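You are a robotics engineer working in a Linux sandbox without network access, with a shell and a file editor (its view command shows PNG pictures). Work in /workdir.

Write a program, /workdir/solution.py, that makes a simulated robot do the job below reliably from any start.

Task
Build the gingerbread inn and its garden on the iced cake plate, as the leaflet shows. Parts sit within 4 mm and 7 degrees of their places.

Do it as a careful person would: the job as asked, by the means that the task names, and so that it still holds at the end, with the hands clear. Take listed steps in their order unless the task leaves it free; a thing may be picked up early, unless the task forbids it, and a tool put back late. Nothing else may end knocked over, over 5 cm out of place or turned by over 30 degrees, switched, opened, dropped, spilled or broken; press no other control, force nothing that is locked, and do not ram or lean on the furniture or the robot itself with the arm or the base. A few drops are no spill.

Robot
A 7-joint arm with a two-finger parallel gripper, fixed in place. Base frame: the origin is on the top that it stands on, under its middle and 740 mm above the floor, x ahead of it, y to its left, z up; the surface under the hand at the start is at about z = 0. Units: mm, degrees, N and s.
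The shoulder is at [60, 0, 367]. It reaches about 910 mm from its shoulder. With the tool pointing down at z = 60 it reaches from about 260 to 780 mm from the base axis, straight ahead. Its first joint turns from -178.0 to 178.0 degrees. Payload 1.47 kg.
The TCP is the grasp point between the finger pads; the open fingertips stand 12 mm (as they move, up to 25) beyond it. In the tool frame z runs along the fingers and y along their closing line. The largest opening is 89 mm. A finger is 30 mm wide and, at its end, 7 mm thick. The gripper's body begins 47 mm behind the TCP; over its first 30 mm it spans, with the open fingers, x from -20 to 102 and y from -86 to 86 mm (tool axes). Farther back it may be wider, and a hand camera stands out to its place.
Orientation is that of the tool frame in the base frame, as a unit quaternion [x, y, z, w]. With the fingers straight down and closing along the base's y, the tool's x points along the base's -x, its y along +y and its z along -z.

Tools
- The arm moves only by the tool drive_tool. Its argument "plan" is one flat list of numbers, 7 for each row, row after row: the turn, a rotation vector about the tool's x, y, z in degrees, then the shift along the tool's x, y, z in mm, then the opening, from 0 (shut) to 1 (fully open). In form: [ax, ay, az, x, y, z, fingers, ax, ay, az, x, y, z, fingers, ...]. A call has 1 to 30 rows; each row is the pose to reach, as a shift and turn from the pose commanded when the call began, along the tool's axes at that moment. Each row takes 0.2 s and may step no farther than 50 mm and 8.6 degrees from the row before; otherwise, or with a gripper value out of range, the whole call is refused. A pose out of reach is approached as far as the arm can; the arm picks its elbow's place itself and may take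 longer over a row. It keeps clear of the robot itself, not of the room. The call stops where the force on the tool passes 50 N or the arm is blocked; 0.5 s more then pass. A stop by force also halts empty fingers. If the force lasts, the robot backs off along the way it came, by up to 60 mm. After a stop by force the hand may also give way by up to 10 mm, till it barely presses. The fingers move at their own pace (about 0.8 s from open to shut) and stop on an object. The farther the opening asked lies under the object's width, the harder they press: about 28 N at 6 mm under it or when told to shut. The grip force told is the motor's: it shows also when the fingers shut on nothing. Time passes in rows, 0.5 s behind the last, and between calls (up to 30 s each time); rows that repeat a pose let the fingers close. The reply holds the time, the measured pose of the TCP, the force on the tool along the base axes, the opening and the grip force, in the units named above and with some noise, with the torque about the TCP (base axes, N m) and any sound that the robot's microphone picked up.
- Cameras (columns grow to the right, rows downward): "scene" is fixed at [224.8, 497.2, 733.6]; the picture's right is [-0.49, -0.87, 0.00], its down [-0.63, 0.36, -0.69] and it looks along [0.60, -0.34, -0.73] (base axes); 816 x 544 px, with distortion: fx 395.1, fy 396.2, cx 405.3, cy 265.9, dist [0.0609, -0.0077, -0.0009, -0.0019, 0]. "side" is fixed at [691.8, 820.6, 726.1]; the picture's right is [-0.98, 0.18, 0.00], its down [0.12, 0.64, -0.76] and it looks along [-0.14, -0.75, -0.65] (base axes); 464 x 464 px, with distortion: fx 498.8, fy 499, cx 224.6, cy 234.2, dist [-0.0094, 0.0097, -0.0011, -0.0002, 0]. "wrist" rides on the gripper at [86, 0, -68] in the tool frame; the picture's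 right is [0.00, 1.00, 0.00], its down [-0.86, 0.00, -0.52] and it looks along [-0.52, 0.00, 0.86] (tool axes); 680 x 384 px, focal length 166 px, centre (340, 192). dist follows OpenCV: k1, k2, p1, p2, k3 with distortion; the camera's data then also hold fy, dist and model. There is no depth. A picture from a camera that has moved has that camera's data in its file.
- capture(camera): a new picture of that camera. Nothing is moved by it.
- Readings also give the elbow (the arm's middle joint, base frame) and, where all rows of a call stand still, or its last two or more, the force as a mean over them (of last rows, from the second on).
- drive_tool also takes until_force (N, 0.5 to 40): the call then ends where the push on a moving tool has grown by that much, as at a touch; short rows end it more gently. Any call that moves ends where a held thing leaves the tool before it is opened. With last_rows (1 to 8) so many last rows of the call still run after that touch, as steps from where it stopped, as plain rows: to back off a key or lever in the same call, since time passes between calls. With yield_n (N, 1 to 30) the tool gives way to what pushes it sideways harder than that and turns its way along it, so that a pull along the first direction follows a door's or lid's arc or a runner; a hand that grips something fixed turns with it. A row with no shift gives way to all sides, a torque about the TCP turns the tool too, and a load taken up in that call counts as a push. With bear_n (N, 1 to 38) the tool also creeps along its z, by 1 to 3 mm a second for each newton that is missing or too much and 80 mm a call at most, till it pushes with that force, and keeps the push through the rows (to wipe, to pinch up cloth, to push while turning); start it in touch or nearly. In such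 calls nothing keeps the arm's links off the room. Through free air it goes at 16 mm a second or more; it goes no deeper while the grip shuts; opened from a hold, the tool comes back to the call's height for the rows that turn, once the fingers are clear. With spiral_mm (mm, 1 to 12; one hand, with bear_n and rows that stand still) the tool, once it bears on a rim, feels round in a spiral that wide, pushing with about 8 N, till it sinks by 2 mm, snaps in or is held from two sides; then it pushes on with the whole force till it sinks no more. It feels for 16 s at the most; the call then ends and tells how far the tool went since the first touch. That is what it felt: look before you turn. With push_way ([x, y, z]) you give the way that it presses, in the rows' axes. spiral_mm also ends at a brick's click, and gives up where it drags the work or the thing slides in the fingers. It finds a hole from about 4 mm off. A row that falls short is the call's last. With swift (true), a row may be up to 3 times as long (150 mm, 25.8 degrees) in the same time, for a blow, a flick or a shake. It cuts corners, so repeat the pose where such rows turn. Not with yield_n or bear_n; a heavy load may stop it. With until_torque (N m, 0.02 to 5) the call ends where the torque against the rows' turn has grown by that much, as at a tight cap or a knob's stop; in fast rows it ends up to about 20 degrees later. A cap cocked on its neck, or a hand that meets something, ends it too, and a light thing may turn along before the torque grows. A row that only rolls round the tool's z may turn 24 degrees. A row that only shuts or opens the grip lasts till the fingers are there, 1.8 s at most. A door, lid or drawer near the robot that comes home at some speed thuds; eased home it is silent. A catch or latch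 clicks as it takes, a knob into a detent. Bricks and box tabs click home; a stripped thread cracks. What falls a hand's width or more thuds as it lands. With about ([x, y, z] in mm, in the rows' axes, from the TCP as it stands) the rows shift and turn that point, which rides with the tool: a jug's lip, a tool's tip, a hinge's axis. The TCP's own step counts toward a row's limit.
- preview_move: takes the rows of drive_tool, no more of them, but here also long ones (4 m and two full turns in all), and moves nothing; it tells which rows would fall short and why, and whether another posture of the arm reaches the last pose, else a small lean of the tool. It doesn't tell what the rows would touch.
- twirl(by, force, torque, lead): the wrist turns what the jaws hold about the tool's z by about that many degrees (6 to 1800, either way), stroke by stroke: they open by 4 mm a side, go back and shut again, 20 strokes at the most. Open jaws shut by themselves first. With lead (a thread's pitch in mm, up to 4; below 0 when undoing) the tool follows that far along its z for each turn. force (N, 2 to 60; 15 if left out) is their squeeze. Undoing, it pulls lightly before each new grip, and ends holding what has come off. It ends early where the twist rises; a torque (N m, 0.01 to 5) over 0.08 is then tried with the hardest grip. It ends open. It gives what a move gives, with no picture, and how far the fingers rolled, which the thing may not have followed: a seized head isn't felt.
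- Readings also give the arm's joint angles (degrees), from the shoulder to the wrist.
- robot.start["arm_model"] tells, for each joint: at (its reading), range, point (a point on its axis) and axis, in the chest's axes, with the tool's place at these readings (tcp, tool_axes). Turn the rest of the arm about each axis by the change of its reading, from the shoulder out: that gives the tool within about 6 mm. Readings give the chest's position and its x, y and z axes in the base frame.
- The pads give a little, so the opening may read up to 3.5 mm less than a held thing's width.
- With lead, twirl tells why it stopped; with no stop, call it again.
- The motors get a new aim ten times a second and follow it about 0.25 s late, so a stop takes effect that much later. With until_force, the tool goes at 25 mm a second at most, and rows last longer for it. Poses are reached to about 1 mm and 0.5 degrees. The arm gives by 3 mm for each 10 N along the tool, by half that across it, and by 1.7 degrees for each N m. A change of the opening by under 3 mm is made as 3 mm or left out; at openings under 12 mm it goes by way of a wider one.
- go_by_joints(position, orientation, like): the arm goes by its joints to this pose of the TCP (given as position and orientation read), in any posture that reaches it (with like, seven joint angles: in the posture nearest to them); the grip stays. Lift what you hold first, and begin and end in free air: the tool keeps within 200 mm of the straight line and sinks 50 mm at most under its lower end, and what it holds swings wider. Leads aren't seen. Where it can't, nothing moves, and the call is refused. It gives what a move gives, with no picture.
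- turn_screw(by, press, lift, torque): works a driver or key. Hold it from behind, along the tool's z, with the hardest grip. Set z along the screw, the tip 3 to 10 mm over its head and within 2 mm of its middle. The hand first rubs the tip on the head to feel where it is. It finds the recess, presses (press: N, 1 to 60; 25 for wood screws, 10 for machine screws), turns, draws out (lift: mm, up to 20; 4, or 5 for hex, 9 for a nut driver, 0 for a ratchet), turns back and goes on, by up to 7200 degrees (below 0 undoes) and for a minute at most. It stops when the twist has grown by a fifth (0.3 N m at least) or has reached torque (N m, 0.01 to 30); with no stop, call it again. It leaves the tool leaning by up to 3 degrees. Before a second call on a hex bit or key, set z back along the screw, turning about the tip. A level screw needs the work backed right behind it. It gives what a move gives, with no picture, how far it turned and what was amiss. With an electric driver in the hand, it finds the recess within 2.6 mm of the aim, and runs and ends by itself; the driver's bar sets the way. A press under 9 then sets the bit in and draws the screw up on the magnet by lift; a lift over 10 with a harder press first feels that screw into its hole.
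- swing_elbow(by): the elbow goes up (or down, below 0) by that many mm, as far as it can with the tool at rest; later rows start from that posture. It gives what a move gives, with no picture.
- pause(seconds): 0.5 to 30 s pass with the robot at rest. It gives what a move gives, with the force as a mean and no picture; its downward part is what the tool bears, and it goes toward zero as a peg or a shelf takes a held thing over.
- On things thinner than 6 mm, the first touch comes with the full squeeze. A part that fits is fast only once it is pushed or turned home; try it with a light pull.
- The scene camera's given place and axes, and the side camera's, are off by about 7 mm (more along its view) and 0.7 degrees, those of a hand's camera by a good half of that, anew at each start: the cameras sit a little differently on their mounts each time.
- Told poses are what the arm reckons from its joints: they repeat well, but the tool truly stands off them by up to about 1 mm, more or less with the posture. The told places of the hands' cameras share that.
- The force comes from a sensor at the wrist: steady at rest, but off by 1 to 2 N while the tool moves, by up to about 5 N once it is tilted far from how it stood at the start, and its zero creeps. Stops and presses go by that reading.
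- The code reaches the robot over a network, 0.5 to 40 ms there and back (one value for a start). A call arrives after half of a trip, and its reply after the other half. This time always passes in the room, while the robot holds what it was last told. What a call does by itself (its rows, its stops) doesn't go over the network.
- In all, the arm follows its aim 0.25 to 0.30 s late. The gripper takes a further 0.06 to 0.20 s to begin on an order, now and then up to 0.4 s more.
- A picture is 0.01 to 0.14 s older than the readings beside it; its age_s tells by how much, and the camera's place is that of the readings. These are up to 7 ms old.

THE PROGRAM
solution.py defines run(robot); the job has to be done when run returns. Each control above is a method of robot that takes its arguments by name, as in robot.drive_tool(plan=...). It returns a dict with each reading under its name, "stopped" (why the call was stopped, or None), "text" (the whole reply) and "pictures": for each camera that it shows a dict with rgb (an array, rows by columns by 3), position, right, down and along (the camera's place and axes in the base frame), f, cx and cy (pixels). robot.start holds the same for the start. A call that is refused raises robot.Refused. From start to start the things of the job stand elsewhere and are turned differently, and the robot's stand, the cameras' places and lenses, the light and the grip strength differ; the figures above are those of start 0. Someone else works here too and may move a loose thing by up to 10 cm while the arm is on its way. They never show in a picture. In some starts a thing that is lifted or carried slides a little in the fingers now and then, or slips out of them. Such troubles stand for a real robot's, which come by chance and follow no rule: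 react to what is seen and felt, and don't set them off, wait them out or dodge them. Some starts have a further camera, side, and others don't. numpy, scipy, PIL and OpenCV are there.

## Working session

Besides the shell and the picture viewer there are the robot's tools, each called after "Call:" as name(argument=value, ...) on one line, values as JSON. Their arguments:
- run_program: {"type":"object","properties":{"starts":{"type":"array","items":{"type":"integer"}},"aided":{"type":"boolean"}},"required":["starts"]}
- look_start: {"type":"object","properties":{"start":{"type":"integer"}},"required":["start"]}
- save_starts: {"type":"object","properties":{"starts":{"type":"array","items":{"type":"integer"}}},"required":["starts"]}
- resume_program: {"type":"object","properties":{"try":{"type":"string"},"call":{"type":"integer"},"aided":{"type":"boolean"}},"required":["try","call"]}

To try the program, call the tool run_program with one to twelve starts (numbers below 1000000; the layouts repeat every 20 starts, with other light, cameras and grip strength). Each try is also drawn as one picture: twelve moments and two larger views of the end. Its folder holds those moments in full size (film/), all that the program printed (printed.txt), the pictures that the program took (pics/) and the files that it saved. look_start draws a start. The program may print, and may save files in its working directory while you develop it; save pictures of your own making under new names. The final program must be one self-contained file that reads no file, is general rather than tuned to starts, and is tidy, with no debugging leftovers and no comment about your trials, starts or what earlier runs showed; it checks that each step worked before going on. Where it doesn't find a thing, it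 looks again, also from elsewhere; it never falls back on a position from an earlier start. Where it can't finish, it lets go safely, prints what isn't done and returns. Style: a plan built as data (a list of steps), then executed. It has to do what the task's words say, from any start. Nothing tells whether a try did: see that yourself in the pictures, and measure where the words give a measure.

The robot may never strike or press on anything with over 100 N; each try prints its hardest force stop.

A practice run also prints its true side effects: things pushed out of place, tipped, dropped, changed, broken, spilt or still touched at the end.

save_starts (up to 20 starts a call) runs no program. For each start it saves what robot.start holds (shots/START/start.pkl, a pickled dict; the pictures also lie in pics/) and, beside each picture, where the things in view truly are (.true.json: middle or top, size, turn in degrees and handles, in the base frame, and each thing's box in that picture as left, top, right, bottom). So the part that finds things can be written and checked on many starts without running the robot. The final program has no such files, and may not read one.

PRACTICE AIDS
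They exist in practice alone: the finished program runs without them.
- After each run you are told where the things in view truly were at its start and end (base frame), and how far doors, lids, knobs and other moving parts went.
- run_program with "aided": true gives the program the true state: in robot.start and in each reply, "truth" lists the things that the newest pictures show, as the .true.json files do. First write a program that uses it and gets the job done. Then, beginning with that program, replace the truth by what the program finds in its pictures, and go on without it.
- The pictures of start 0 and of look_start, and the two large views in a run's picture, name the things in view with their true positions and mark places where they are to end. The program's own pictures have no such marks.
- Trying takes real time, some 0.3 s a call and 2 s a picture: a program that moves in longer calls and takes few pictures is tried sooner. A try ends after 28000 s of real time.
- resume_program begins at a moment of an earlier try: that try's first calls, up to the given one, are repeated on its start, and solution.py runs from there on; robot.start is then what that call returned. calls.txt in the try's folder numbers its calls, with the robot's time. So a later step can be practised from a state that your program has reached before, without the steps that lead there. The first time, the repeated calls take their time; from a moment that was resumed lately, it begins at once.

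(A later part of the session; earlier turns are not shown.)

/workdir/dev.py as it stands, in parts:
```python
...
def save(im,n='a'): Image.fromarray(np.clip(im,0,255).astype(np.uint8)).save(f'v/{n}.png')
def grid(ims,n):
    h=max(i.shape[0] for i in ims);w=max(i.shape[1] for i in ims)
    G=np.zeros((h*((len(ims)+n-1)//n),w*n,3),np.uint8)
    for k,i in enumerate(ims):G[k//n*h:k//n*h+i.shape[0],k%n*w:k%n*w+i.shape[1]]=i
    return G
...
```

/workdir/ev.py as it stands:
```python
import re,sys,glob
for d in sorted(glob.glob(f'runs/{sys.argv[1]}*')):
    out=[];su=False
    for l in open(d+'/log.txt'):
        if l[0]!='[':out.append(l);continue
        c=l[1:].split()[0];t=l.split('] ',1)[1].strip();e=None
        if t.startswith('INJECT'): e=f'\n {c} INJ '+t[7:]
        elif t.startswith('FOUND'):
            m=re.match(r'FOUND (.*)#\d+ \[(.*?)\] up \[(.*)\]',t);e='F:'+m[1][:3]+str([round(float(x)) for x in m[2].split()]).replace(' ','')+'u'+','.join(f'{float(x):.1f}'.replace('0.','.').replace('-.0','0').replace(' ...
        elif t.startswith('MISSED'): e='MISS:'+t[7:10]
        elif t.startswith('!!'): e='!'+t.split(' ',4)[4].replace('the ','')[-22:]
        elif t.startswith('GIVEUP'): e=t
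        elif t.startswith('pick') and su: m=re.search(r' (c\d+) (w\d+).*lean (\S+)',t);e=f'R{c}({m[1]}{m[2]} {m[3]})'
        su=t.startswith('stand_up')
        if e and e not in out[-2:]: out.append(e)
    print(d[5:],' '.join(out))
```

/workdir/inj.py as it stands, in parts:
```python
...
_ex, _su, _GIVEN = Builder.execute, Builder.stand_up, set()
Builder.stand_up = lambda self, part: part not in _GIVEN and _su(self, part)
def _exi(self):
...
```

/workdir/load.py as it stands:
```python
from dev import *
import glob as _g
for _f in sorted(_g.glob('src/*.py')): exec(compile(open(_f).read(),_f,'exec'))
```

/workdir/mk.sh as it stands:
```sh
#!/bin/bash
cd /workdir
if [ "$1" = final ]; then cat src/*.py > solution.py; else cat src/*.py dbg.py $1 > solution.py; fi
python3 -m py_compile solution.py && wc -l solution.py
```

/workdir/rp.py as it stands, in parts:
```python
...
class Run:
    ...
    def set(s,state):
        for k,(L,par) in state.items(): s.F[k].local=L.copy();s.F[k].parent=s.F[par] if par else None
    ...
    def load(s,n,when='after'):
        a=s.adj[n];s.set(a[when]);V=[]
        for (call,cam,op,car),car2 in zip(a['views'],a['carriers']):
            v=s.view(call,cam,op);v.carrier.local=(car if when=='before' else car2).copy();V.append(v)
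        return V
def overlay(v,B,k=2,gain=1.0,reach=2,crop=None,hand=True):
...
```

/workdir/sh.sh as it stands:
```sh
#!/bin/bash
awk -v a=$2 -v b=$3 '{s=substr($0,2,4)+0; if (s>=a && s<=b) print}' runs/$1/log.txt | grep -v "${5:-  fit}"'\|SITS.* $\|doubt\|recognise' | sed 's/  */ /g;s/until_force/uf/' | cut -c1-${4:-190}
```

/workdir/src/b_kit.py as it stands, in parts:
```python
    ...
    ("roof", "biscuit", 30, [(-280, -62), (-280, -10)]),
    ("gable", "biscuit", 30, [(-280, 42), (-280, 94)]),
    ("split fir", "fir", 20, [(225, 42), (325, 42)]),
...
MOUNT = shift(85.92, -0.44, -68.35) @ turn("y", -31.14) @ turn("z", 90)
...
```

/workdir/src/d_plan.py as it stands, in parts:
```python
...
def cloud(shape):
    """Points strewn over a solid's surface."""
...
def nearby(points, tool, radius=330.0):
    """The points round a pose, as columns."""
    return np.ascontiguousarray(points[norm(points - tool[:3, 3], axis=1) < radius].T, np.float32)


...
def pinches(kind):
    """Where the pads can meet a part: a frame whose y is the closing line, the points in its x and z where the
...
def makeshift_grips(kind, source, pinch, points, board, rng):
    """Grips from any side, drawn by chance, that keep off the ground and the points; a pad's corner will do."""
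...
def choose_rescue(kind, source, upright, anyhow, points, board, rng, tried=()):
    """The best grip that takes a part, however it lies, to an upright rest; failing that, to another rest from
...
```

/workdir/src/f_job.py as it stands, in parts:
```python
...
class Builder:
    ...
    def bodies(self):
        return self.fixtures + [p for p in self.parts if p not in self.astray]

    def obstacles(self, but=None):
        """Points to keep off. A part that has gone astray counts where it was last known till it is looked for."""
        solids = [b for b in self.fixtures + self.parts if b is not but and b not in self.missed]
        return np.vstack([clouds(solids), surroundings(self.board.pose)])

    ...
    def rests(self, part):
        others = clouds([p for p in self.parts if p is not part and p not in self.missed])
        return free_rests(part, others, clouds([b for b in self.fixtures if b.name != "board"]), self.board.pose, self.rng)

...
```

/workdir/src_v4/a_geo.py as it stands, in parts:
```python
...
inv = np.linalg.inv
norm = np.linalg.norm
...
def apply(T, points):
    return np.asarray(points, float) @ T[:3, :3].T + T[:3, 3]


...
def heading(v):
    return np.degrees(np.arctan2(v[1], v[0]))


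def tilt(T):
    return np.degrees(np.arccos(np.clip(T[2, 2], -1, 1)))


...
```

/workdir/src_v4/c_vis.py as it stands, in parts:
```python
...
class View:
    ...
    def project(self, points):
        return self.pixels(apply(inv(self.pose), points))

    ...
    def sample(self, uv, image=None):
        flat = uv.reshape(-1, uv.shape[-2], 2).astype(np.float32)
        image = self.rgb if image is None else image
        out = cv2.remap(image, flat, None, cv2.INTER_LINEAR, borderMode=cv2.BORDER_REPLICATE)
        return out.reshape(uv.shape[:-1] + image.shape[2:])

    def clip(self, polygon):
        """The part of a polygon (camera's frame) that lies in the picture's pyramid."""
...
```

Call:
run_program(starts=[51,52,53,54,55,56], aided=true)

```text
start 51: the program ran to its end; ended at 1014 s after 482 calls; force stops 0; side effects: none; picture: runs/024_start51/film.png
truly, at the start (base frame, mm): iced cake plate middle [377.0, 350.0, 29.0], turned 93.0 degrees; gingerbread side wall middle [508.0, 77.0, 44.0], turned 93.0 degrees; gingerbread gable middle [300.0, 66.0, 77.0], turned 93.0 degrees; gingerbread roof middle [404.0, 71.0, 62.0], turned 93.0 degrees; split fir biscuit middle [323.0, 573.0, 52.0], turned 93.0 degrees; pointed fir biscuit middle [271.0, 570.0, 60.0], turned 93.0 degrees; gingerbread fence middle [375.0, 586.0, 32.0], turned 93.0 degrees; gingerbread side wall middle [560.0, 80.0, 44.0], turned 93.0 degrees; gingerbread gable middle [352.0, 68.0, 77.0], turned 93.0 degrees; gingerbread roof middle [456.0, 74.0, 62.0], turned 93.0 degrees; split fir biscuit middle [318.0, 673.0, 52.0], turned 93.0 degrees; pointed fir biscuit middle [266.0, 670.0, 60.0], turned 93.0 degrees; gingerbread fence middle [427.0, 589.0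, 32.0], turned 93.0 degrees; gingerbread sign middle [383.0, 686.0, 45.0], turned 93.0 degrees; short peppermint stick middle [542.0, 445.0, 44.0], turned 93.0 degrees; short peppermint stick middle [539.0, 500.0, 44.0], turned 93.0 degrees
truly, at the end (base frame, mm): iced cake plate middle [377.0, 350.0, 29.0], turned 93.0 degrees; gingerbread side wall middle [345.0, 293.0, 60.0], turned 3.0 degrees; gingerbread gable middle [386.0, 351.0, 93.0], turned 93.0 degrees; gingerbread roof middle [344.0, 308.0, 126.0], turned 3.0 degrees; split fir biscuit middle [339.0, 226.0, 68.0], turned 3.0 degrees; pointed fir biscuit middle [339.0, 225.0, 76.0], turned 93.0 degrees; gingerbread fence middle [467.0, 450.0, 48.0], turned 93.0 degrees; gingerbread side wall middle [339.0, 403.0, 60.0], turned 3.0 degrees; gingerbread gable middle [297.0, 346.0, 93.0], turned -87.0 degrees; gingerbread roof middle [339.0, 389.0, 126.0], turned -177.0 degrees; split fir biscuit middle [325.0, 470.0, 68.0], turned 3.0 degrees; pointed fir biscuit middle [324.0, 469.0, 76.0], turned 93.0 degrees; gingerbread fence middle [478.0, 260.0, 48.0], turned 93.0 degrees; gingerbread sign middle [410.0, 480.0, 61.0], turned 93.0 degrees; short peppermint stick middle [474.0, 328.0, 60.0], turned 123.0 degrees; short peppermint stick middle [470.0, 384.0, 60.0], turned 138.0 degrees
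With 1 of 20 parts in place: the wall has left the fingers.
With 2 of 20 parts in place: the gable has left the fingers.
With 4 of 20 parts in place: a part isn't where it was.

start 52: the program ran to its end; ended at 1466 s after 640 calls; force stops 0; side effects: none; picture: runs/024_start52/film.png
truly, at the start (base frame, mm): iced cake plate middle [559.0, 9.0, 29.0], turned 140.0 degrees; gingerbread side wall middle [847.0, -81.0, 44.0], turned 140.0 degrees; gingerbread gable middle [714.0, -241.0, 77.0], turned 140.0 degrees; gingerbread roof middle [781.0, -161.0, 62.0], turned 140.0 degrees; split fir biscuit middle [359.0, 122.0, 52.0], turned 140.0 degrees; pointed fir biscuit middle [326.0, 82.0, 60.0], turned 140.0 degrees; gingerbread fence middle [385.0, 168.0, 32.0], turned 140.0 degrees; gingerbread side wall middle [881.0, -41.0, 44.0], turned 140.0 degrees; gingerbread gable middle [748.0, -201.0, 77.0], turned 140.0 degrees; gingerbread roof middle [814.0, -121.0, 62.0], turned 140.0 degrees; split fir biscuit middle [282.0, 185.0, 52.0], turned 140.0 degrees; pointed fir biscuit middle [249.0, 145.0, 60.0], turned 140.0 degrees; gingerbread fence middle [418.0, 208.0, 32.0], turned 140.0 degrees; gingerbread sign middle [317.0, 243.0, 45.0], turned 140.0 degrees; short peppermint stick middle [602.0, 194.0, 44.0], turned 140.0 degrees; short peppermint stick middle [560.0, 229.0, 44.0], turned 140.0 degrees
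truly, at the end (base frame, mm): iced cake plate middle [559.0, 9.0, 29.0], turned 140.0 degrees; gingerbread side wall middle [578.0, -53.0, 60.0], turned -130.0 degrees; gingerbread gable middle [565.0, 17.0, 93.0], turned 141.0 degrees; gingerbread roof middle [504.0, 7.0, 126.0], turned -129.0 degrees; split fir biscuit middle [624.0, -103.0, 68.0], turned -130.0 degrees; pointed fir biscuit middle [624.0, -103.0, 76.0], turned 140.0 degrees; gingerbread fence middle [546.0, 144.0, 48.0], turned 140.0 degrees; gingerbread side wall middle [494.0, 17.0, 60.0], turned 50.0 degrees; gingerbread gable middle [507.0, -53.0, 93.0], turned 141.0 degrees; gingerbread roof middle [567.0, -45.0, 126.0], turned -129.0 degrees; split fir biscuit middle [436.0, 53.0, 68.0], turned -130.0 degrees; pointed fir biscuit middle [435.0, 53.0, 76.0], turned 140.0 degrees; gingerbread fence middle [693.0, 22.0, 48.0], turned -40.0 degrees; gingerbread sign middle [486.0, 121.0, 61.0], turned -40.0 degrees; short peppermint stick middle [642.0, 65.0, 60.0], turned -175.0 degrees; short peppermint stick middle [598.0, 100.0, 60.0], turned -145.0 degrees
With 5 of 20 parts in place: the roof has left the fingers.
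With 6 of 20 parts in place: the ridge has left the fingers.
With 11 of 20 parts in place: the orange gumdrop has left the fingers.
With 11 of 20 parts in place: a part isn't where it was.
With 13 of 20 parts in place: the yellow gumdrop has left the fingers.
With 14 of 20 parts in place: the red gumdrop has left the fingers.
With 16 of 20 parts in place: the fence has left the fingers.
With 16 of 20 parts in place: a part isn't where it was.

start 53: the program ran to its end; ended at 1101 s after 456 calls; force stops 0; side effects: none; picture: runs/024_start53/film.png
truly, at the start (base frame, mm): iced cake plate middle [357.0, -374.0, 29.0], turned 5.0 degrees; gingerbread side wall middle [89.0, -515.0, 44.0], turned 5.0 degrees; gingerbread gable middle [69.0, -308.0, 77.0], turned 5.0 degrees; gingerbread roof middle [79.0, -411.0, 62.0], turned 5.0 degrees; split fir biscuit middle [577.0, -312.0, 52.0], turned 5.0 degrees; pointed fir biscuit middle [572.0, -260.0, 60.0], turned 5.0 degrees; gingerbread fence middle [592.0, -362.0, 32.0], turned 5.0 degrees; gingerbread side wall middle [94.0, -567.0, 44.0], turned 5.0 degrees; gingerbread gable middle [74.0, -360.0, 77.0], turned 5.0 degrees; gingerbread roof middle [84.0, -463.0, 62.0], turned 5.0 degrees; split fir biscuit middle [676.0, -302.0, 52.0], turned 5.0 degrees; pointed fir biscuit middle [671.0, -250.0, 60.0], turned 5.0 degrees; gingerbread fence middle [597.0, -414.0, 32.0], turned 5.0 degrees; gingerbread sign middle [693.0, -367.0, 45.0], turned 5.0 degrees; short peppermint stick middle [458.0, -535.0, 44.0], turned 5.0 degrees; short peppermint stick middle [512.0, -530.0, 44.0], turned 5.0 degrees
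truly, at the end (base frame, mm): iced cake plate middle [357.0, -374.0, 29.0], turned 5.0 degrees; gingerbread side wall middle [299.0, -344.0, 60.0], turned 96.0 degrees; gingerbread gable middle [357.0, -384.0, 93.0], turned -175.0 degrees; gingerbread roof middle [313.0, -344.0, 126.0], turned 96.0 degrees; split fir biscuit middle [231.0, -341.0, 68.0], turned -85.0 degrees; pointed fir biscuit middle [533.0, -251.0, 33.0], turned -156.0 degrees; gingerbread fence middle [592.0, -362.0, 32.0], turned 5.0 degrees; gingerbread side wall middle [408.0, -334.0, 60.0], turned -84.0 degrees; gingerbread gable middle [349.0, -294.0, 93.0], turned -174.0 degrees; gingerbread roof middle [393.0, -334.0, 126.0], turned -84.0 degrees; split fir biscuit middle [474.0, -318.0, 68.0], turned -85.0 degrees; pointed fir biscuit middle [231.0, -341.0, 76.0], turned -175.0 degrees; gingerbread fence middle [597.0, -414.0, 32.0], turned 5.0 degrees; gingerbread sign middle [693.0, -367.0, 45.0], turned 5.0 degrees; short peppermint stick middle [458.0, -535.0, 44.0], turned 5.0 degrees; short peppermint stick middle [512.0, -530.0, 44.0], turned 5.0 degrees
With 1 of 20 parts in place: the wall has left the fingers.
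With 2 of 20 parts in place: the gable has left the fingers.
With 5 of 20 parts in place: a part isn't where it was.
With 6 of 20 parts in place: the ridge has left the fingers.
With 9 of 20 parts in place: the pointed fir has left the fingers.
p(part) or self.make_room(part)):
                                                           ~~~~~~~~~~~~~~^^^^^^
  File "solution.py", line 1884, in g
    try: return f(self, *a, **k)
                ~^^^^^^^^^^^^^^^
  File "solution.py", line 1751, in make_room
    return any(self.stand_up(p, part) for p in sorted(gaps, key=gaps.get) if gaps[p] < 130)
  File "solution.py", line 1751, in <genexpr>
    return any(self.stand_up(p, part) for p in sorted(gaps, key=gaps.get) if gaps[p] < 130)
               ~~~~~~~~~~~~~^^^^^^^^^
TypeError: <lambda>() takes 2 positional arguments but 3 were given

start 54: the program ran to its end; ended at 1565 s after 723 calls; force stops 0; side effects: none; picture: runs/024_start54/film.png
truly, at the start (base frame, mm): iced cake plate middle [333.0, -377.0, 29.0], turned -2.0 degrees; gingerbread side wall middle [48.0, -480.0, 44.0], turned -2.0 degrees; gingerbread gable middle [57.0, -272.0, 77.0], turned -2.0 degrees; gingerbread roof middle [53.0, -376.0, 62.0], turned -2.0 degrees; split fir biscuit middle [559.0, -345.0, 52.0], turned -2.0 degrees; pointed fir biscuit middle [561.0, -294.0, 60.0], turned -2.0 degrees; gingerbread fence middle [567.0, -398.0, 32.0], turned -2.0 degrees; gingerbread side wall middle [46.0, -532.0, 44.0], turned -2.0 degrees; gingerbread gable middle [55.0, -324.0, 77.0], turned -2.0 degrees; gingerbread roof middle [50.0, -428.0, 62.0], turned -2.0 degrees; split fir biscuit middle [659.0, -350.0, 52.0], turned -2.0 degrees; pointed fir biscuit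 middle [661.0, -298.0, 60.0], turned -2.0 degrees; gingerbread fence middle [565.0, -450.0, 32.0], turned -2.0 degrees; gingerbread sign middle [666.0, -416.0, 45.0], turned -2.0 degrees; short peppermint stick middle [411.0, -550.0, 44.0], turned -2.0 degrees; short peppermint stick middle [466.0, -553.0, 44.0], turned -2.0 degrees
truly, at the end (base frame, mm): iced cake plate middle [333.0, -377.0, 29.0], turned -2.0 degrees; gingerbread side wall middle [280.0, -339.0, 60.0], turned -93.0 degrees; gingerbread gable middle [332.0, -387.0, 93.0], turned -3.0 degrees; gingerbread roof middle [294.0, -340.0, 126.0], turned 87.0 degrees; split fir biscuit middle [213.0, -326.0, 68.0], turned -93.0 degrees; pointed fir biscuit middle [214.0, -326.0, 76.0], turned 177.0 degrees; gingerbread fence middle [423.0, -476.0, 48.0], turned -2.0 degrees; gingerbread side wall middle [389.0, -345.0, 60.0], turned -93.0 degrees; gingerbread gable middle [337.0, -297.0, 93.0], turned 178.0 degrees; gingerbread roof middle [375.0, -345.0, 126.0], turned 87.0 degrees; split fir biscuit middle [457.0, -337.0, 68.0], turned -93.0 degrees; pointed fir biscuit middle [456.0, -337.0, 76.0], turned -3.0 degrees; gingerbread fence middle [234.0, -469.0, 48.0], turned 177.0 degrees; gingerbread sign middle [458.0, -422.0, 61.0], turned -2.0 degrees; short peppermint stick middle [301.0, -471.0, 60.0], turned 27.0 degrees; short peppermint stick middle [357.0, -473.0, 60.0], turned 73.0 degrees
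With 1 of 20 parts in place: the wall didn't go home.
With 2 of 20 parts in place: the gable didn't go home.
With 6 of 20 parts in place: the ridge has left the fingers.
With 7 of 20 parts in place: the split fir has left the fingers.
With 11 of 20 parts in place: the orange gumdrop has left the fingers.
With 12 of 20 parts in place: a part isn't where it was.
With 13 of 20 parts in place: the yellow gumdrop has left the fingers.
With 13 of 20 parts in place: no gumdrop stood where the fingers could take it.
With 15 of 20 parts in place: the sign has left the fingers.

start 55: the program ran to its end; ended at 801 s after 398 calls; force stops 0; side effects: none; picture: runs/024_start55/film.png
truly, at the start (base frame, mm): iced cake plate middle [329.0, -397.0, 29.0], turned 2.0 degrees; gingerbread side wall middle [53.0, -520.0, 44.0], turned 2.0 degrees; gingerbread gable middle [47.0, -312.0, 77.0], turned 2.0 degrees; gingerbread roof middle [50.0, -416.0, 62.0], turned 2.0 degrees; split fir biscuit middle [553.0, -349.0, 52.0], turned 2.0 degrees; pointed fir biscuit middle [552.0, -297.0, 60.0], turned 2.0 degrees; gingerbread fence middle [565.0, -401.0, 32.0], turned 2.0 degrees; gingerbread side wall middle [54.0, -572.0, 44.0], turned 2.0 degrees; gingerbread gable middle [48.0, -364.0, 77.0], turned 2.0 degrees; gingerbread roof middle [51.0, -468.0, 62.0], turned 2.0 degrees; split fir biscuit middle [653.0, -346.0, 52.0], turned 2.0 degrees; pointed fir biscuit middle [652.0, -294.0, 60.0], turned 2.0 degrees; gingerbread fence middle [566.0, -453.0, 32.0], turned 2.0 degrees; gingerbread sign middle [665.0, -412.0, 45.0], turned 2.0 degrees; short peppermint stick middle [419.0, -564.0, 44.0], turned 2.0 degrees; short peppermint stick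 middle [474.0, -562.0, 44.0], turned 2.0 degrees
truly, at the end (base frame, mm): iced cake plate middle [329.0, -397.0, 29.0], turned 2.0 degrees; gingerbread side wall middle [273.0, -364.0, 60.0], turned -89.0 degrees; gingerbread gable middle [329.0, -408.0, 93.0], turned 1.0 degrees; gingerbread roof middle [287.0, -363.0, 126.0], turned -89.0 degrees; split fir biscuit middle [206.0, -355.0, 68.0], turned -88.0 degrees; pointed fir biscuit middle [207.0, -354.0, 76.0], turned -178.0 degrees; gingerbread fence middle [427.0, -490.0, 48.0], turned 2.0 degrees; gingerbread side wall middle [383.0, -361.0, 60.0], turned -89.0 degrees; gingerbread gable middle [327.0, -317.0, 93.0], turned 2.0 degrees; gingerbread roof middle [369.0, -361.0, 126.0], turned 91.0 degrees; split fir biscuit middle [450.0, -347.0, 68.0], turned -88.0 degrees; pointed fir biscuit middle [450.0, -347.0, 76.0], turned 2.0 degrees; gingerbread fence middle [237.0, -496.0, 48.0], turned 2.0 degrees; gingerbread sign middle [458.0, -433.0, 61.0], turned 2.0 degrees; short peppermint stick middle [304.0, -493.0, 60.0], turned 32.0 degrees; short peppermint stick middle [360.0, -491.0, 60.0], turned 77.0 degrees
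With 14 of 20 parts in place: a part isn't where it was.
With 17 of 20 parts in place: the fence has left the fingers.

start 56: the program ran to its end; ended at 2418 s after 1214 calls; force stops 0; side effects: none; picture: runs/024_start56/film.png
truly, at the start (base frame, mm): iced cake plate middle [579.0, 95.0, 29.0], turned 141.0 degrees; gingerbread side wall middle [869.0, 7.0, 44.0], turned 141.0 degrees; gingerbread gable middle [738.0, -154.0, 77.0], turned 141.0 degrees; gingerbread roof middle [804.0, -73.0, 62.0], turned 141.0 degrees; split fir biscuit middle [379.0, 205.0, 52.0], turned 141.0 degrees; pointed fir biscuit middle [346.0, 164.0, 60.0], turned 141.0 degrees; gingerbread fence middle [404.0, 251.0, 32.0], turned 141.0 degrees; gingerbread side wall middle [902.0, 48.0, 44.0], turned 141.0 degrees; gingerbread gable middle [771.0, -114.0, 77.0], turned 141.0 degrees; gingerbread roof middle [837.0, -33.0, 62.0], turned 141.0 degrees; split fir biscuit middle [301.0, 268.0, 52.0], turned 141.0 degrees; pointed fir biscuit middle [268.0, 227.0, 60.0], turned 141.0 degrees; gingerbread fence middle [437.0, 292.0, 32.0], turned 141.0 degrees; gingerbread sign middle [335.0, 325.0, 45.0], turned 141.0 degrees; short peppermint stick middle [621.0, 280.0, 44.0], turned 141.0 degrees; short peppermint stick middle [578.0, 315.0, 44.0], turned 141.0 degrees
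truly, at the end (base frame, mm): iced cake plate middle [580.0, 95.0, 29.0], turned 141.0 degrees; gingerbread side wall middle [600.0, 33.0, 60.0], turned 51.0 degrees; gingerbread gable middle [586.0, 102.0, 93.0], turned 141.0 degrees; gingerbread roof middle [526.0, 93.0, 126.0], turned -129.0 degrees; split fir biscuit middle [645.0, -17.0, 68.0], turned -129.0 degrees; pointed fir biscuit middle [695.0, -89.0, 18.0], turned -35.0 degrees; gingerbread fence middle [566.0, 229.0, 48.0], turned 141.0 degrees; gingerbread side wall middle [514.0, 102.0, 60.0], turned -129.0 degrees; gingerbread gable middle [529.0, 32.0, 93.0], turned 141.0 degrees; gingerbread roof middle [589.0, 41.0, 126.0], turned -129.0 degrees; split fir biscuit middle [457.0, 137.0, 68.0], turned -129.0 degrees; pointed fir biscuit middle [645.0, -17.0, 76.0], turned -39.0 degrees; gingerbread fence middle [714.0, 109.0, 48.0], turned -39.0 degrees; gingerbread sign middle [506.0, 206.0, 61.0], turned -38.0 degrees; short peppermint stick middle [662.0, 151.0, 60.0], turned -174.0 degrees; short peppermint stick middle [618.0, 187.0, 60.0], turned -133.0 degrees
With 0 of 20 parts in place: the wall has left the fingers.
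With 1 of 20 parts in place: a part isn't where it was.
With 1 of 20 parts in place: the wall didn't go home.
With 9 of 20 parts in place: the pointed fir has left the fingers.
With 9 of 20 parts in place: the pointed fir has left the fingers.
With 10 of 20 parts in place: the fingers met something.
With 10 of 20 parts in place: the fingers met something.
With 10 of 20 parts in place: the fingers met something.
With 10 of 20 parts in place: the fingers met something.
GIVEUP pointed fir
With 11 of 19 parts in place: the purple gumdrop has left the fingers.
With 13 of 19 parts in place: the red gumdrop has left the fingers.
With 13 of 19 parts in place: no gumdrop stood where the fingers could take it.
With 13 of 19 parts in place: no gumdrop stood where the fingers could take it.
With 13 of 19 parts in place: no gumdrop stood where the fingers could take it.
With 13 of 19 parts in place: no gumdrop stood where the fingers could take it.
GIVEUP gumdrop
With 17 of 18 parts in place: the stick has left the fingers.
```

```bash
cd /workdir; sed -i 's/lambda self, part: part not in _GIVEN and _su(self, part)/lambda self, part, *a: part not in _GIVEN and _su(self, part, *a)/' inj.py; ./mk.sh >/dev/null; python3 ev.py 024; cat rp.py
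```

```text
024_start51 
 34 INJ wall#1 6 !wall has left fingers F:wal[-241,-95,44]u0,0,1 
 77 INJ gable#4 7 !gable has left fingers F:gab[-180,61,92]u-.2,0,1 R99(c15w8 4->18) F:gab[-280,42,76]u0,0,1 !art isn't where it was F:roo[-280,-56,62]u0,-.1,1 R176(c14w8 18->16) F:roo[-281,-62,62]u0,0,1
024_start52 
 99 INJ roof#2 2 !roof has left fingers F:roo[-281,-63,62]u0,0,1 
 144 INJ ridge#15 3 !ridge has left fingers F:rid[285,-153,30]u0,0,1 
 270 INJ orange gumdrop#17 1 !mdrop has left fingers F:ora[-79,-168,24]u0,0,1 !art isn't where it was F:red[-93,-128,24]u0,0,1 
 360 INJ yellow gumdrop#16 4 !mdrop has left fingers F:yel[-119,-158,24]u0,0,1 
 403 INJ red gumdrop#18 1 !mdrop has left fingers F:red[-91,-125,24]u0,0,1 
 465 INJ fence#10 9 !fence has left fingers F:fen[48,-67,42]u0,-.8,.5 R492(c154w80 42->10) !art isn't where it was F:fen[48,-70,45]u0,-.7,.7 R518(c171w80 7->7) F:fen[-75,-172,18]u0,1,0 R541(c52w80 52->38) F:fen[236,-62,32]u0,0,1
024_start53 
 36 INJ wall#1 2 !wall has left fingers F:wal[-280,-111,44]u0,-.2,1 R58(c21w8 42->41) F:wal[-280,-116,44]u0,0,1 
 105 INJ gable#4 7 !gable has left fingers F:gab[-227,7,73]u.1,-.6,.8 R127(c17w8 38->2) F:gab[-280,41,76]u0,0,1 !art isn't where it was F:roo[-280,-20,62]u0,.2,1 R222(c10w8 14->9) F:roo[-280,-11,62]u0,0,1 
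 270 INJ ridge#15 12 !ridge has left fingers F:rid[168,-76,33]u.2,0,1 R292(c38w10 18->31) F:rid[286,-152,30]u0,0,1 
 380 INJ pointed fir#8 10 !d fir has left fingers F:poi[187,108,32]u-.3,.8,.4 R430(c17w8 0->0)   File "solution.py", line 1929, in run
     try: _run(_Robot(robot))
          ~~~~^^^^^^^^^^^^^^^
   File "solution.py", line 1821, in run
     builder.execute()
     ~~~~~~~~~~~~~~~^^
   File "solution.py", line 1963, in _exi
     _ex(self)
     ~~~^^^^^^
   File "solution.py", line 1799, in execute
     self.do(steps[0], steps[1:])
     ~~~~~~~^^^^^^^^^^^^^^^^^^^^^
   File "solution.py", line 1782, in do
     elif part not in self.done and (self.stand_up(part) or self.make_room(part)):
                                                            ~~~~~~~~~~~~~~^^^^^^
   File "solution.py", line 1884, in g
     try: return f(self, *a, **k)
                 ~^^^^^^^^^^^^^^^
   File "solution.py", line 1751, in make_room
     return any(self.stand_up(p, part) for p in sorted(gaps, key=gaps.get) if gaps[p] < 130)
   File "solution.py", line 1751, in <genexpr>
     return any(self.stand_up(p, part) for p in sorted(gaps, key=gaps.get) if gaps[p] < 130)
                ~~~~~~~~~~~~~^^^^^^^^^
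 TypeError: <lambda>() takes 2 positional arguments but 3 were given
 

024_start54 !wall didn't go home F:wal[-281,-114,44]u0,0,1 !gable didn't go home F:gab[-279,42,76]u0,0,1 
 264 INJ ridge#15 3 !ridge has left fingers F:rid[284,-155,30]u0,0,1 
 308 INJ split fir#6 3 !t fir has left fingers F:spl[222,42,52]u0,0,1 
 430 INJ orange gumdrop#17 9 !mdrop has left fingers F:ora[-21,-128,24]u0,0,1 !art isn't where it was F:pur[-12,-141,24]u0,0,1 
 511 INJ yellow gumdrop#16 7 !mdrop has left fingers F:yel[-52,-73,38]u0,-.1,1 R532(c58w18 39->38) F:yel[-134,-169,24]u0,0,1 
 609 INJ sign#12 6 !sign has left fingers F:sig[333,-23,44]u0,0,1
024_start55 !art isn't where it was F:red[-97,-168,24]u0,0,1 
 334 INJ fence#11 11 !fence has left fingers F:fen[95,-95,48]u0,0,1
024_start56 
 21 INJ wall#0 7 !wall has left fingers F:wal[-217,-135,44]u0,0,1 !art isn't where it was F:wal[-280,-108,44]u0,-.2,1 R73(c21w8 43->42) F:wal[-279,-114,44]u0,0,1 !wall didn't go home F:wal[-280,-114,44]u0,0,1 
 289 INJ pointed fir#8 11 !d fir has left fingers F:poi[283,58,23]u-.2,1,-.1 R310(c17w8 0->0) 
 325 INJ pointed fir#9 2 !d fir has left fingers F:poi[328,92,64]u-.1,0,1 R348(c13w8 19->28) F:poi[-280,42,60]u0,0,1 R378(c175w60 14->14) F:poi[339,-81,17]u0,-1,0 R473(c145w60 29->29) F:poi[-213,-185,17]u0,-1,0 R551(c181w60 17->17) F:poi[206,-174,18]u0,1,0 R659(c142w60 2->2) F:poi[326,-100,17]u0,1,0 R753(c144w60 9->10) F:poi[-204,72,17]u0,1,0 R875(c149w49 1->1) !fingers met something F:poi[-204,72,18]u0,1,0 R898(c175w60 19->19) !fingers met something F:poi[-204,72,18]u0,1,0 R921(c186w49 3->2) !fingers met something F:poi[-204,72,17]u0,1,0 R946(c146w60 19->18) !fingers met something GIVEUP pointed fir F:poi[-204,72,18]u0,1,0 
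 989 INJ purple gumdrop#19 5 !mdrop has left fingers F:pur[30,-170,24]u0,0,1 
 1050 INJ red gumdrop#18 12 !mdrop has left fingers F:red[-92,-16,36]u-.8,.5,-.1 GIVEUP gumdrop 
 1165 INJ stick#14 7 !stick has left fingers F:sti[102,-144,44]u0,0,1
from load import *
import sys
class FakeRobot:
    Refused=KeyError
    def __init__(s): s.start=start(0)
def frames(b): return dict(board=b.board, plate=b.plate, mount=b.arm.mount, hand=b.arm.hand, **{f"{p.name}#{i}": p for i, p in enumerate(b.parts)})
class Run:
    def __init__(s,name):
        s.dir=sorted(glob.glob(f'runs/{name}*'))[0];s.adj=pickle.load(open(s.dir+'/adj.pkl','rb')) if os.path.exists(s.dir+'/adj.pkl') else []
        calls=[int(l.split()[0]) for l in open(s.dir+'/calls.txt') if 'capture' in l]
        pics=[p for p in sorted(glob.glob(s.dir+'/pics/*.png'),key=lambda p:int(os.path.basename(p).split('_')[0])) if not os.path.basename(p).startswith('000')]
        s.pics=dict(zip(calls,pics));s.b=Builder(FakeRobot(),[]);s.F=frames(s.b)
    def set(s,state):
        for k,(L,par) in state.items(): s.F[k].local=L.copy();s.F[k].parent=s.F[par] if par else None
    def view(s,call,cam='wrist',opening=OPEN):
        return View(loadpic(s.pics[call] if call else s.dir+f'/pics/000_{cam}.png'),s.b.arm.mount if cam=='wrist' else None,opening)
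    def load(s,n,when='after'):
        a=s.adj[n];s.set(a[when]);V=[]
        for (call,cam,op,car),car2 in zip(a['views'],a['carriers']):
            v=s.view(call,cam,op);v.carrier.local=(car if when=='before' else car2).copy();V.append(v)
        return V
def overlay(v,B,k=2,gain=1.0,reach=2,crop=None,hand=True):
    B=B+v.hand;dr=v.draw(B);im=cv2.resize(np.clip(v.rgb*gain,0,255).astype(np.uint8),None,fx=k,fy=k,interpolation=cv2.INTER_CUBIC)
    for i in np.unique(dr[0][dr[0]>=0]):
        b=B[i]
        if b.name=='table' or b.stuff=='other' or (b.name=='hand' and not hand):continue
        e=Edges.__new__(Edges);e.view=v;e.body=b
        if e.lay_out(B,i,dr,True,3.):
            for u in e.uv: cv2.circle(im,(int((u[0]+.5)*k),int((u[1]+.5)*k)),k//4,(255,0,255) if b.stuff in('icing','mint','red') else (0,255,255),-1)
    if crop: im=im[crop[1]*k:crop[3]*k,crop[0]*k:crop[2]*k]
    return im
if __name__=='__main__':
    R=Run(sys.argv[1]);ims=[]
    for n in sys.argv[2:]:
        for v in R.load(int(n)): ims.append(overlay(v,R.b.bodies(),crop=(100,0,580,330)))
    save(grid(ims,2))
```

```bash
cd /workdir && export OMP_NUM_THREADS=1 && cat > rq.py <<'E'
from rp import *
import time
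np.set_printoptions(precision=1,suppress=True,linewidth=200)
def at(run,call):
    R=Run(run);n=max(i for i,a in enumerate(R.adj) if a['views'][-1][0]<=call);R.set(R.adj[n]['after']);return R
def show(b,g): return g and f"c{g.cost:.0f} w{g.jaws.width} lean {180-tilt(g.source@g.tool):.0f}->{180-tilt(g.place@g.tool):.0f} to {(inv(b.board.pose)@g.place)[:3,3]} up {(inv(b.board.pose)@g.place)[:3,2]}"
E
python3 - <<'E'
from rq import *
for call in (473,551,659,753,875):
    R=at('024_start56',call);b=R.b;p=R.F['pointed fir#8'];B=b.board.pose;up,an=b.rests(p);pts=b.obstacles(p);T=inv(B)@p.pose
    before=nearby(np.vstack([pts,apply(p.pose,cloud(p.shape))]),p.pose,400);out=[]
    for pi in pinches(p.kind):
        G=list(itertools.islice(makeshift_grips(p.kind,p.pose,pi,before,B,b.rng),150));L=[180-tilt(g.tool) for g in G]
        out.append((pi[2].width,len(G),L and (round(min(L)),round(max(L)))))
    print(call,T[:3,3],T[:3,2],len(up),len(an),out)
# which lying rests have a sequel
R=at('024_start56',473);b=R.b;p=R.F['pointed fir#8'];up,an=b.rests(p);pts=b.obstacles(p);B=b.board.pose;t=time.time()
for c,T in an[:24]:
    g=choose_rescue(p.kind,T,up,[],pts,B,b.rng);L=inv(B)@T;print(np.rint(L[:2,3]),round(heading(L[:3,2])),show(b,g),end=' | ')
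print(time.time()-t)
E
./sh.sh 024_start56 876 882 170
```

```text
473 [384.3 -74.8  17.1] [-1.  -0.1  0. ] 494 16 [(8.0, 0, []), (49, 7, (127, 153)), (60, 136, (80, 159))]
551 [-197.  -141.3   17.3] [-0.3 -0.9 -0. ] 494 14 [(8.0, 0, []), (49, 13, (116, 130)), (60, 52, (105, 128))]
659 [ 207.2 -219.5   17.7] [-0.  1. -0.] 506 12 [(8.0, 0, []), (49, 14, (99, 116)), (60, 66, (68, 108))]
753 [ 280.1 -100.1   17.4] [ 1. -0. -0.] 506 14 [(8.0, 0, []), (49, 34, (103, 135)), (60, 18, (88, 114))]
875 [-207.4  117.5   17.5] [ 0.1 -1.  -0. ] 506 12 [(8.0, 0, []), (49, 12, (85, 104)), (60, 23, (66, 101))]
[ 190. -215.] 84 None | [358. -70.] -153 c73 w49 lean 49->41 to [ 268.6 -145.5   14. ] up [-0.  0.  1.] | [-213. -210.] 89 None | [-211.   58.] -89 None | [ 190. -215.] 84 c104 w49 lean 45->51 to [ 274.7 -166.2   28.1] up [-0.1  0.5  0.9] | [295. -80.] -24 c61 w49 lean 56->34 to [225.  42.  14.] up [-0.  0.  1.] | [358. -70.] -153 c76 w49 lean 49->41 to [ 268.6 -145.5   14. ] up [-0.  0.  1.] | [-196.   38.] 100 None | [-211.   58.] -89 None | [-213. -210.] 89 c122 w49 lean 45->52 to [ 274.7 -166.2   28.1] up [-0.1  0.5  0.9] | [-196.   38.] 100 None | [295. -80.] -24 c62 w49 lean 56->34 to [225.  42.  14.] up [-0.  0.  1.] | [321. -45.] -95 c83 w49 lean 38->52 to [ 338.7 -167.2   14. ] up [-0.  0.  1.] | [-187. -144.] -78 None | [-187. -144.] -78 None | [321. -45.] -95 c73 w49 lean 36->53 to [ 338.7 -167.2   14. ] up [-0.  0.  1.] | 7.096728086471558
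[876 1619.0] drive n11 at [-204.9 78. 67.5] F [-0.5 0.3 -0.3] w 57.6 g 0.1 J [ -9 53 1 82 -3 45 -62] 
[878 1620.5] drive n4 at [-205.9 78. 48.7] F [-0.4 0.2 -0.2] w 57.6 g 0.1 J [ -9 55 1 81 -3 44 -62] 
[879 1621.8] drive n4 {'uf': 5} at [-207.5 77.9 46. ] F [-0.4 -0. -0.4] w 57.6 g 0.1 J [ -9 56 0 81 -3 43 -61] stopped in row 4: the force on the tool changed by as much 
[879 1621.8] SHARES 55/81 wal+:0.84 roo+:0.98 gab+:0.98 spl+:0.85 poi*:0.91 poi+:0.87
[879 1621.8] !! TROUBLE in pick the fingers met something
[879 1621.8] !! TROUBLE in stand_up the fingers met something
[879 1621.8] search pointed fir#8
[880 1623.4] drive n5 at [-205.3 78.8 72.4] F [-0.4 0.2 -0.6] w 57.6 g 0.0 J [ -9 52 1 82 -3 46 -62] 
[881 1626.2] drive n11 at [-205.2 70.8 184. ] F [-0.5 0.1 -0.3] w 88.8 g 0.1 J [-13 42 7 80 -6 58 -84] 
```

```bash
cd /workdir && export OMP_NUM_THREADS=1 && ./sh.sh 024_start56 875 952 200 | grep "pick p\|uf" | sed 's/J \[.*\] stopped.*/STOP/'; python3 - <<'E'
from rq import *
ims=[]
for call in (877,900,923,948):
    R=Run('024_start56');n=max(i for i,a in enumerate(R.adj) if a['views'][-1][0]<=call+1);v=R.load(n)[0];ims.append(overlay(v,R.b.bodies(),crop=(170,40,510,300)))
save(grid(ims,2))
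E
```

```text
[875 1609.2] pick pointed fir#8 c149 w49 tool[-68.4 68.4 69.8 0. 21.1 38.2] lean 1->1 to [ 82.8 41.8 41.8 301.7 -66.8 18. ]
[879 1621.8] drive n4 {'uf': 5} at [-207.5 77.9 46. ] F [-0.4 -0. -0.4] w 57.6 g 0.1 STOP
[898 1669.8] pick pointed fir#8 c175 w60 tool[-55.1 55.1 77.2 0. 21.9 0.8] lean 19->19 to [ 0.4 127.8 126.6 -205.5 -51.6 18.9]
[902 1687.4] drive n4 {'uf': 5} at [-208.7 118. 42.3] F [-0.4 0.8 -0.6] w 68.8 g 0.1 STOP
[921 1736.5] pick pointed fir#8 c186 w49 tool[-67.6 67.6 70.3 0. 20.9 42.6] lean 3->2 to [ 7.6 -123.7 -123.7 -202.1 -87.7 18. ]
[926 1752.9] drive n4 {'uf': 5} at [-204.6 74.9 45.4] F [0.9 0.2 0.4] w 57.6 g 0.1 STOP
[946 1805.4] pick pointed fir#8 c146 w60 tool[-55.8 -55.8 -76.9 0. 22.3 5.7] lean 19->18 to [ 52.6 90.5 90.5 257.7 -129. 18. ]
[950 1818.3] drive n4 {'uf': 5} at [-207.6 110.3 47.8] F [-0.6 -0.6 -0.2] w 68.8 g 0.2 STOP
```

View /workdir/v/a.png

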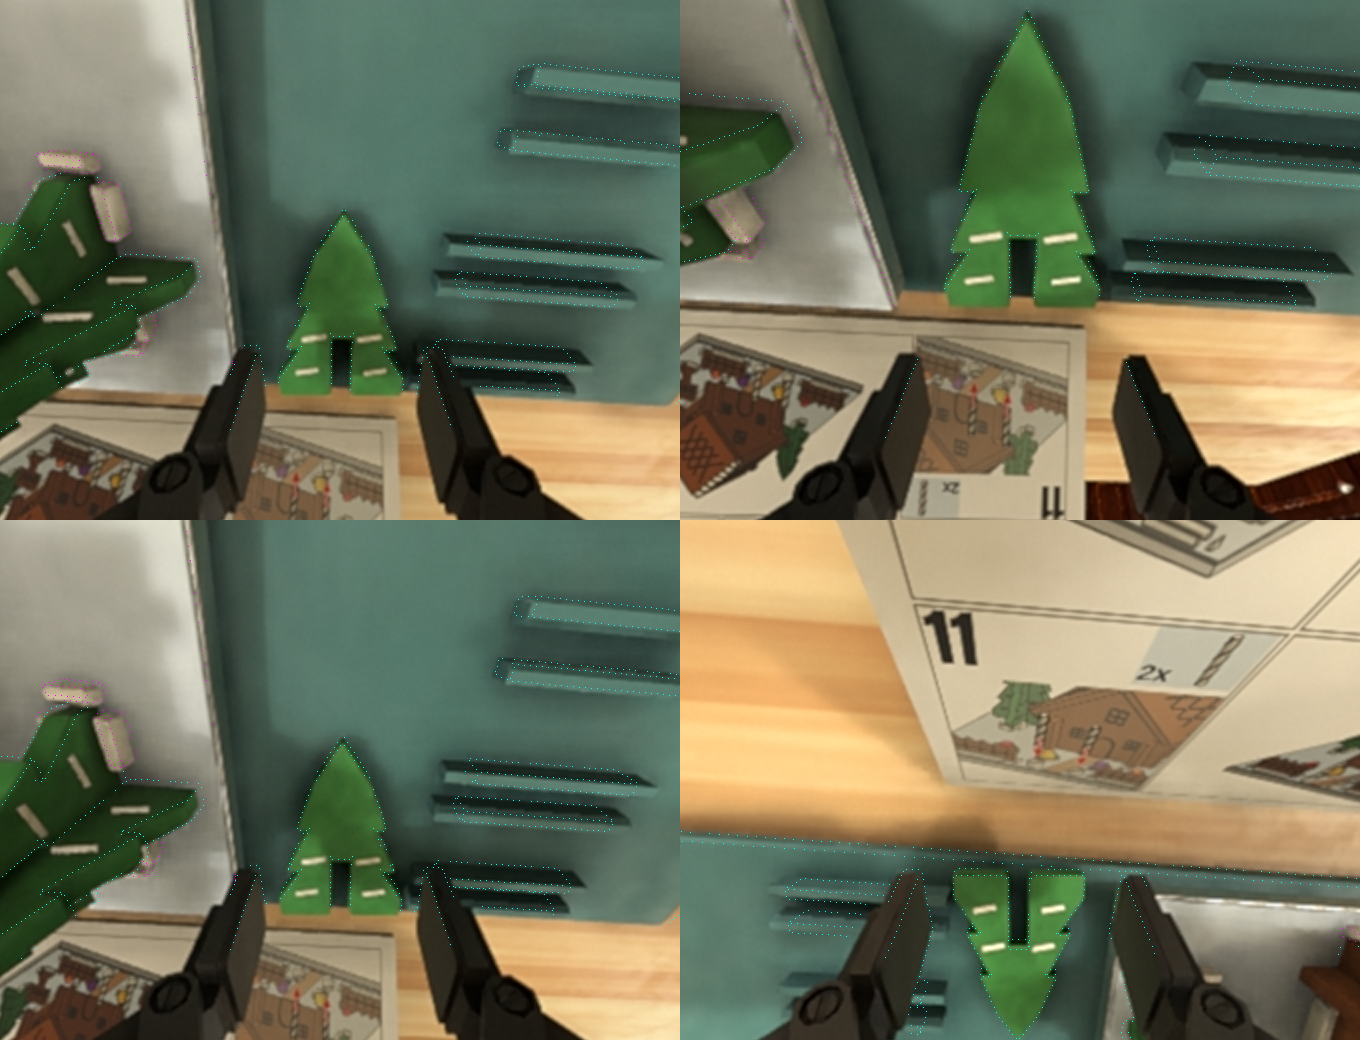

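```bash
cd /workdir && export OMP_NUM_THREADS=1 && sed -i 's/("gable", "biscuit", 30, /("gable", "biscuit", 40, /' src/b_kit.py && python3 - <<'E'
from rq import *
# top-down rectified views at holder height, from the latest picture that sees each spot from close above
def best(runs,spot):
    out=None
    for r in runs:
        R=Run(r)
        for n in range(len(R.adj)):
            a=R.adj[n];st=a['after'];B=st['board'][0]
            if any(v[1]=='board' and norm(v[0][:2,3]-spot)<20 for k,v in st.items() if '#' in k): continue
            for i,(call,cam,op,car) in enumerate(a['views']):
                C=inv(B)@car@MOUNT;q=apply(inv(C),np.r_[spot,26])
                if q[2]<90 or abs(q[0]/q[2])>1.2 or not -.8<q[1]/q[2]<.3: continue
                s=norm(q)**2/(C[2,3]-26)
                if not out or s<out[0]: out=(s,r,n,i)
    return out
ims=[]
for spot in [(-280,-114),(-280,-10),(-280,42),(225,42),(225,94),(235,-62),(335,-24),(285,-155)]:
    _,r,n,i=best(['024_start56','024_start52','024_start54'],np.array(spot,float));R=Run(r);v=R.load(n)[i];B=R.b.board.pose
    g=np.dstack(np.meshgrid(np.arange(-55,55,1/3),np.arange(25,-25,-1/3)))+spot;z=30 if spot[1]==-155 else 26
    im=v.sample(v.project(apply(B,np.dstack([g,np.full(g.shape[:2],z)])))).clip(0,255);im=(im*1.6).clip(0,255).astype(np.uint8)
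    for b in R.b.fixtures:
        if b.name=='holder':
            p=(apply(b.local,b.shape.points)[:,:2]-spot+(55,-25))*(3,-3);cv2.rectangle(im,tuple(int(x) for x in p.min(0)),tuple(int(x) for x in p.max(0)),(255,0,0),1)
    ims.append(im)
save(grid(ims,4))
E
```

```text
(no output)
```

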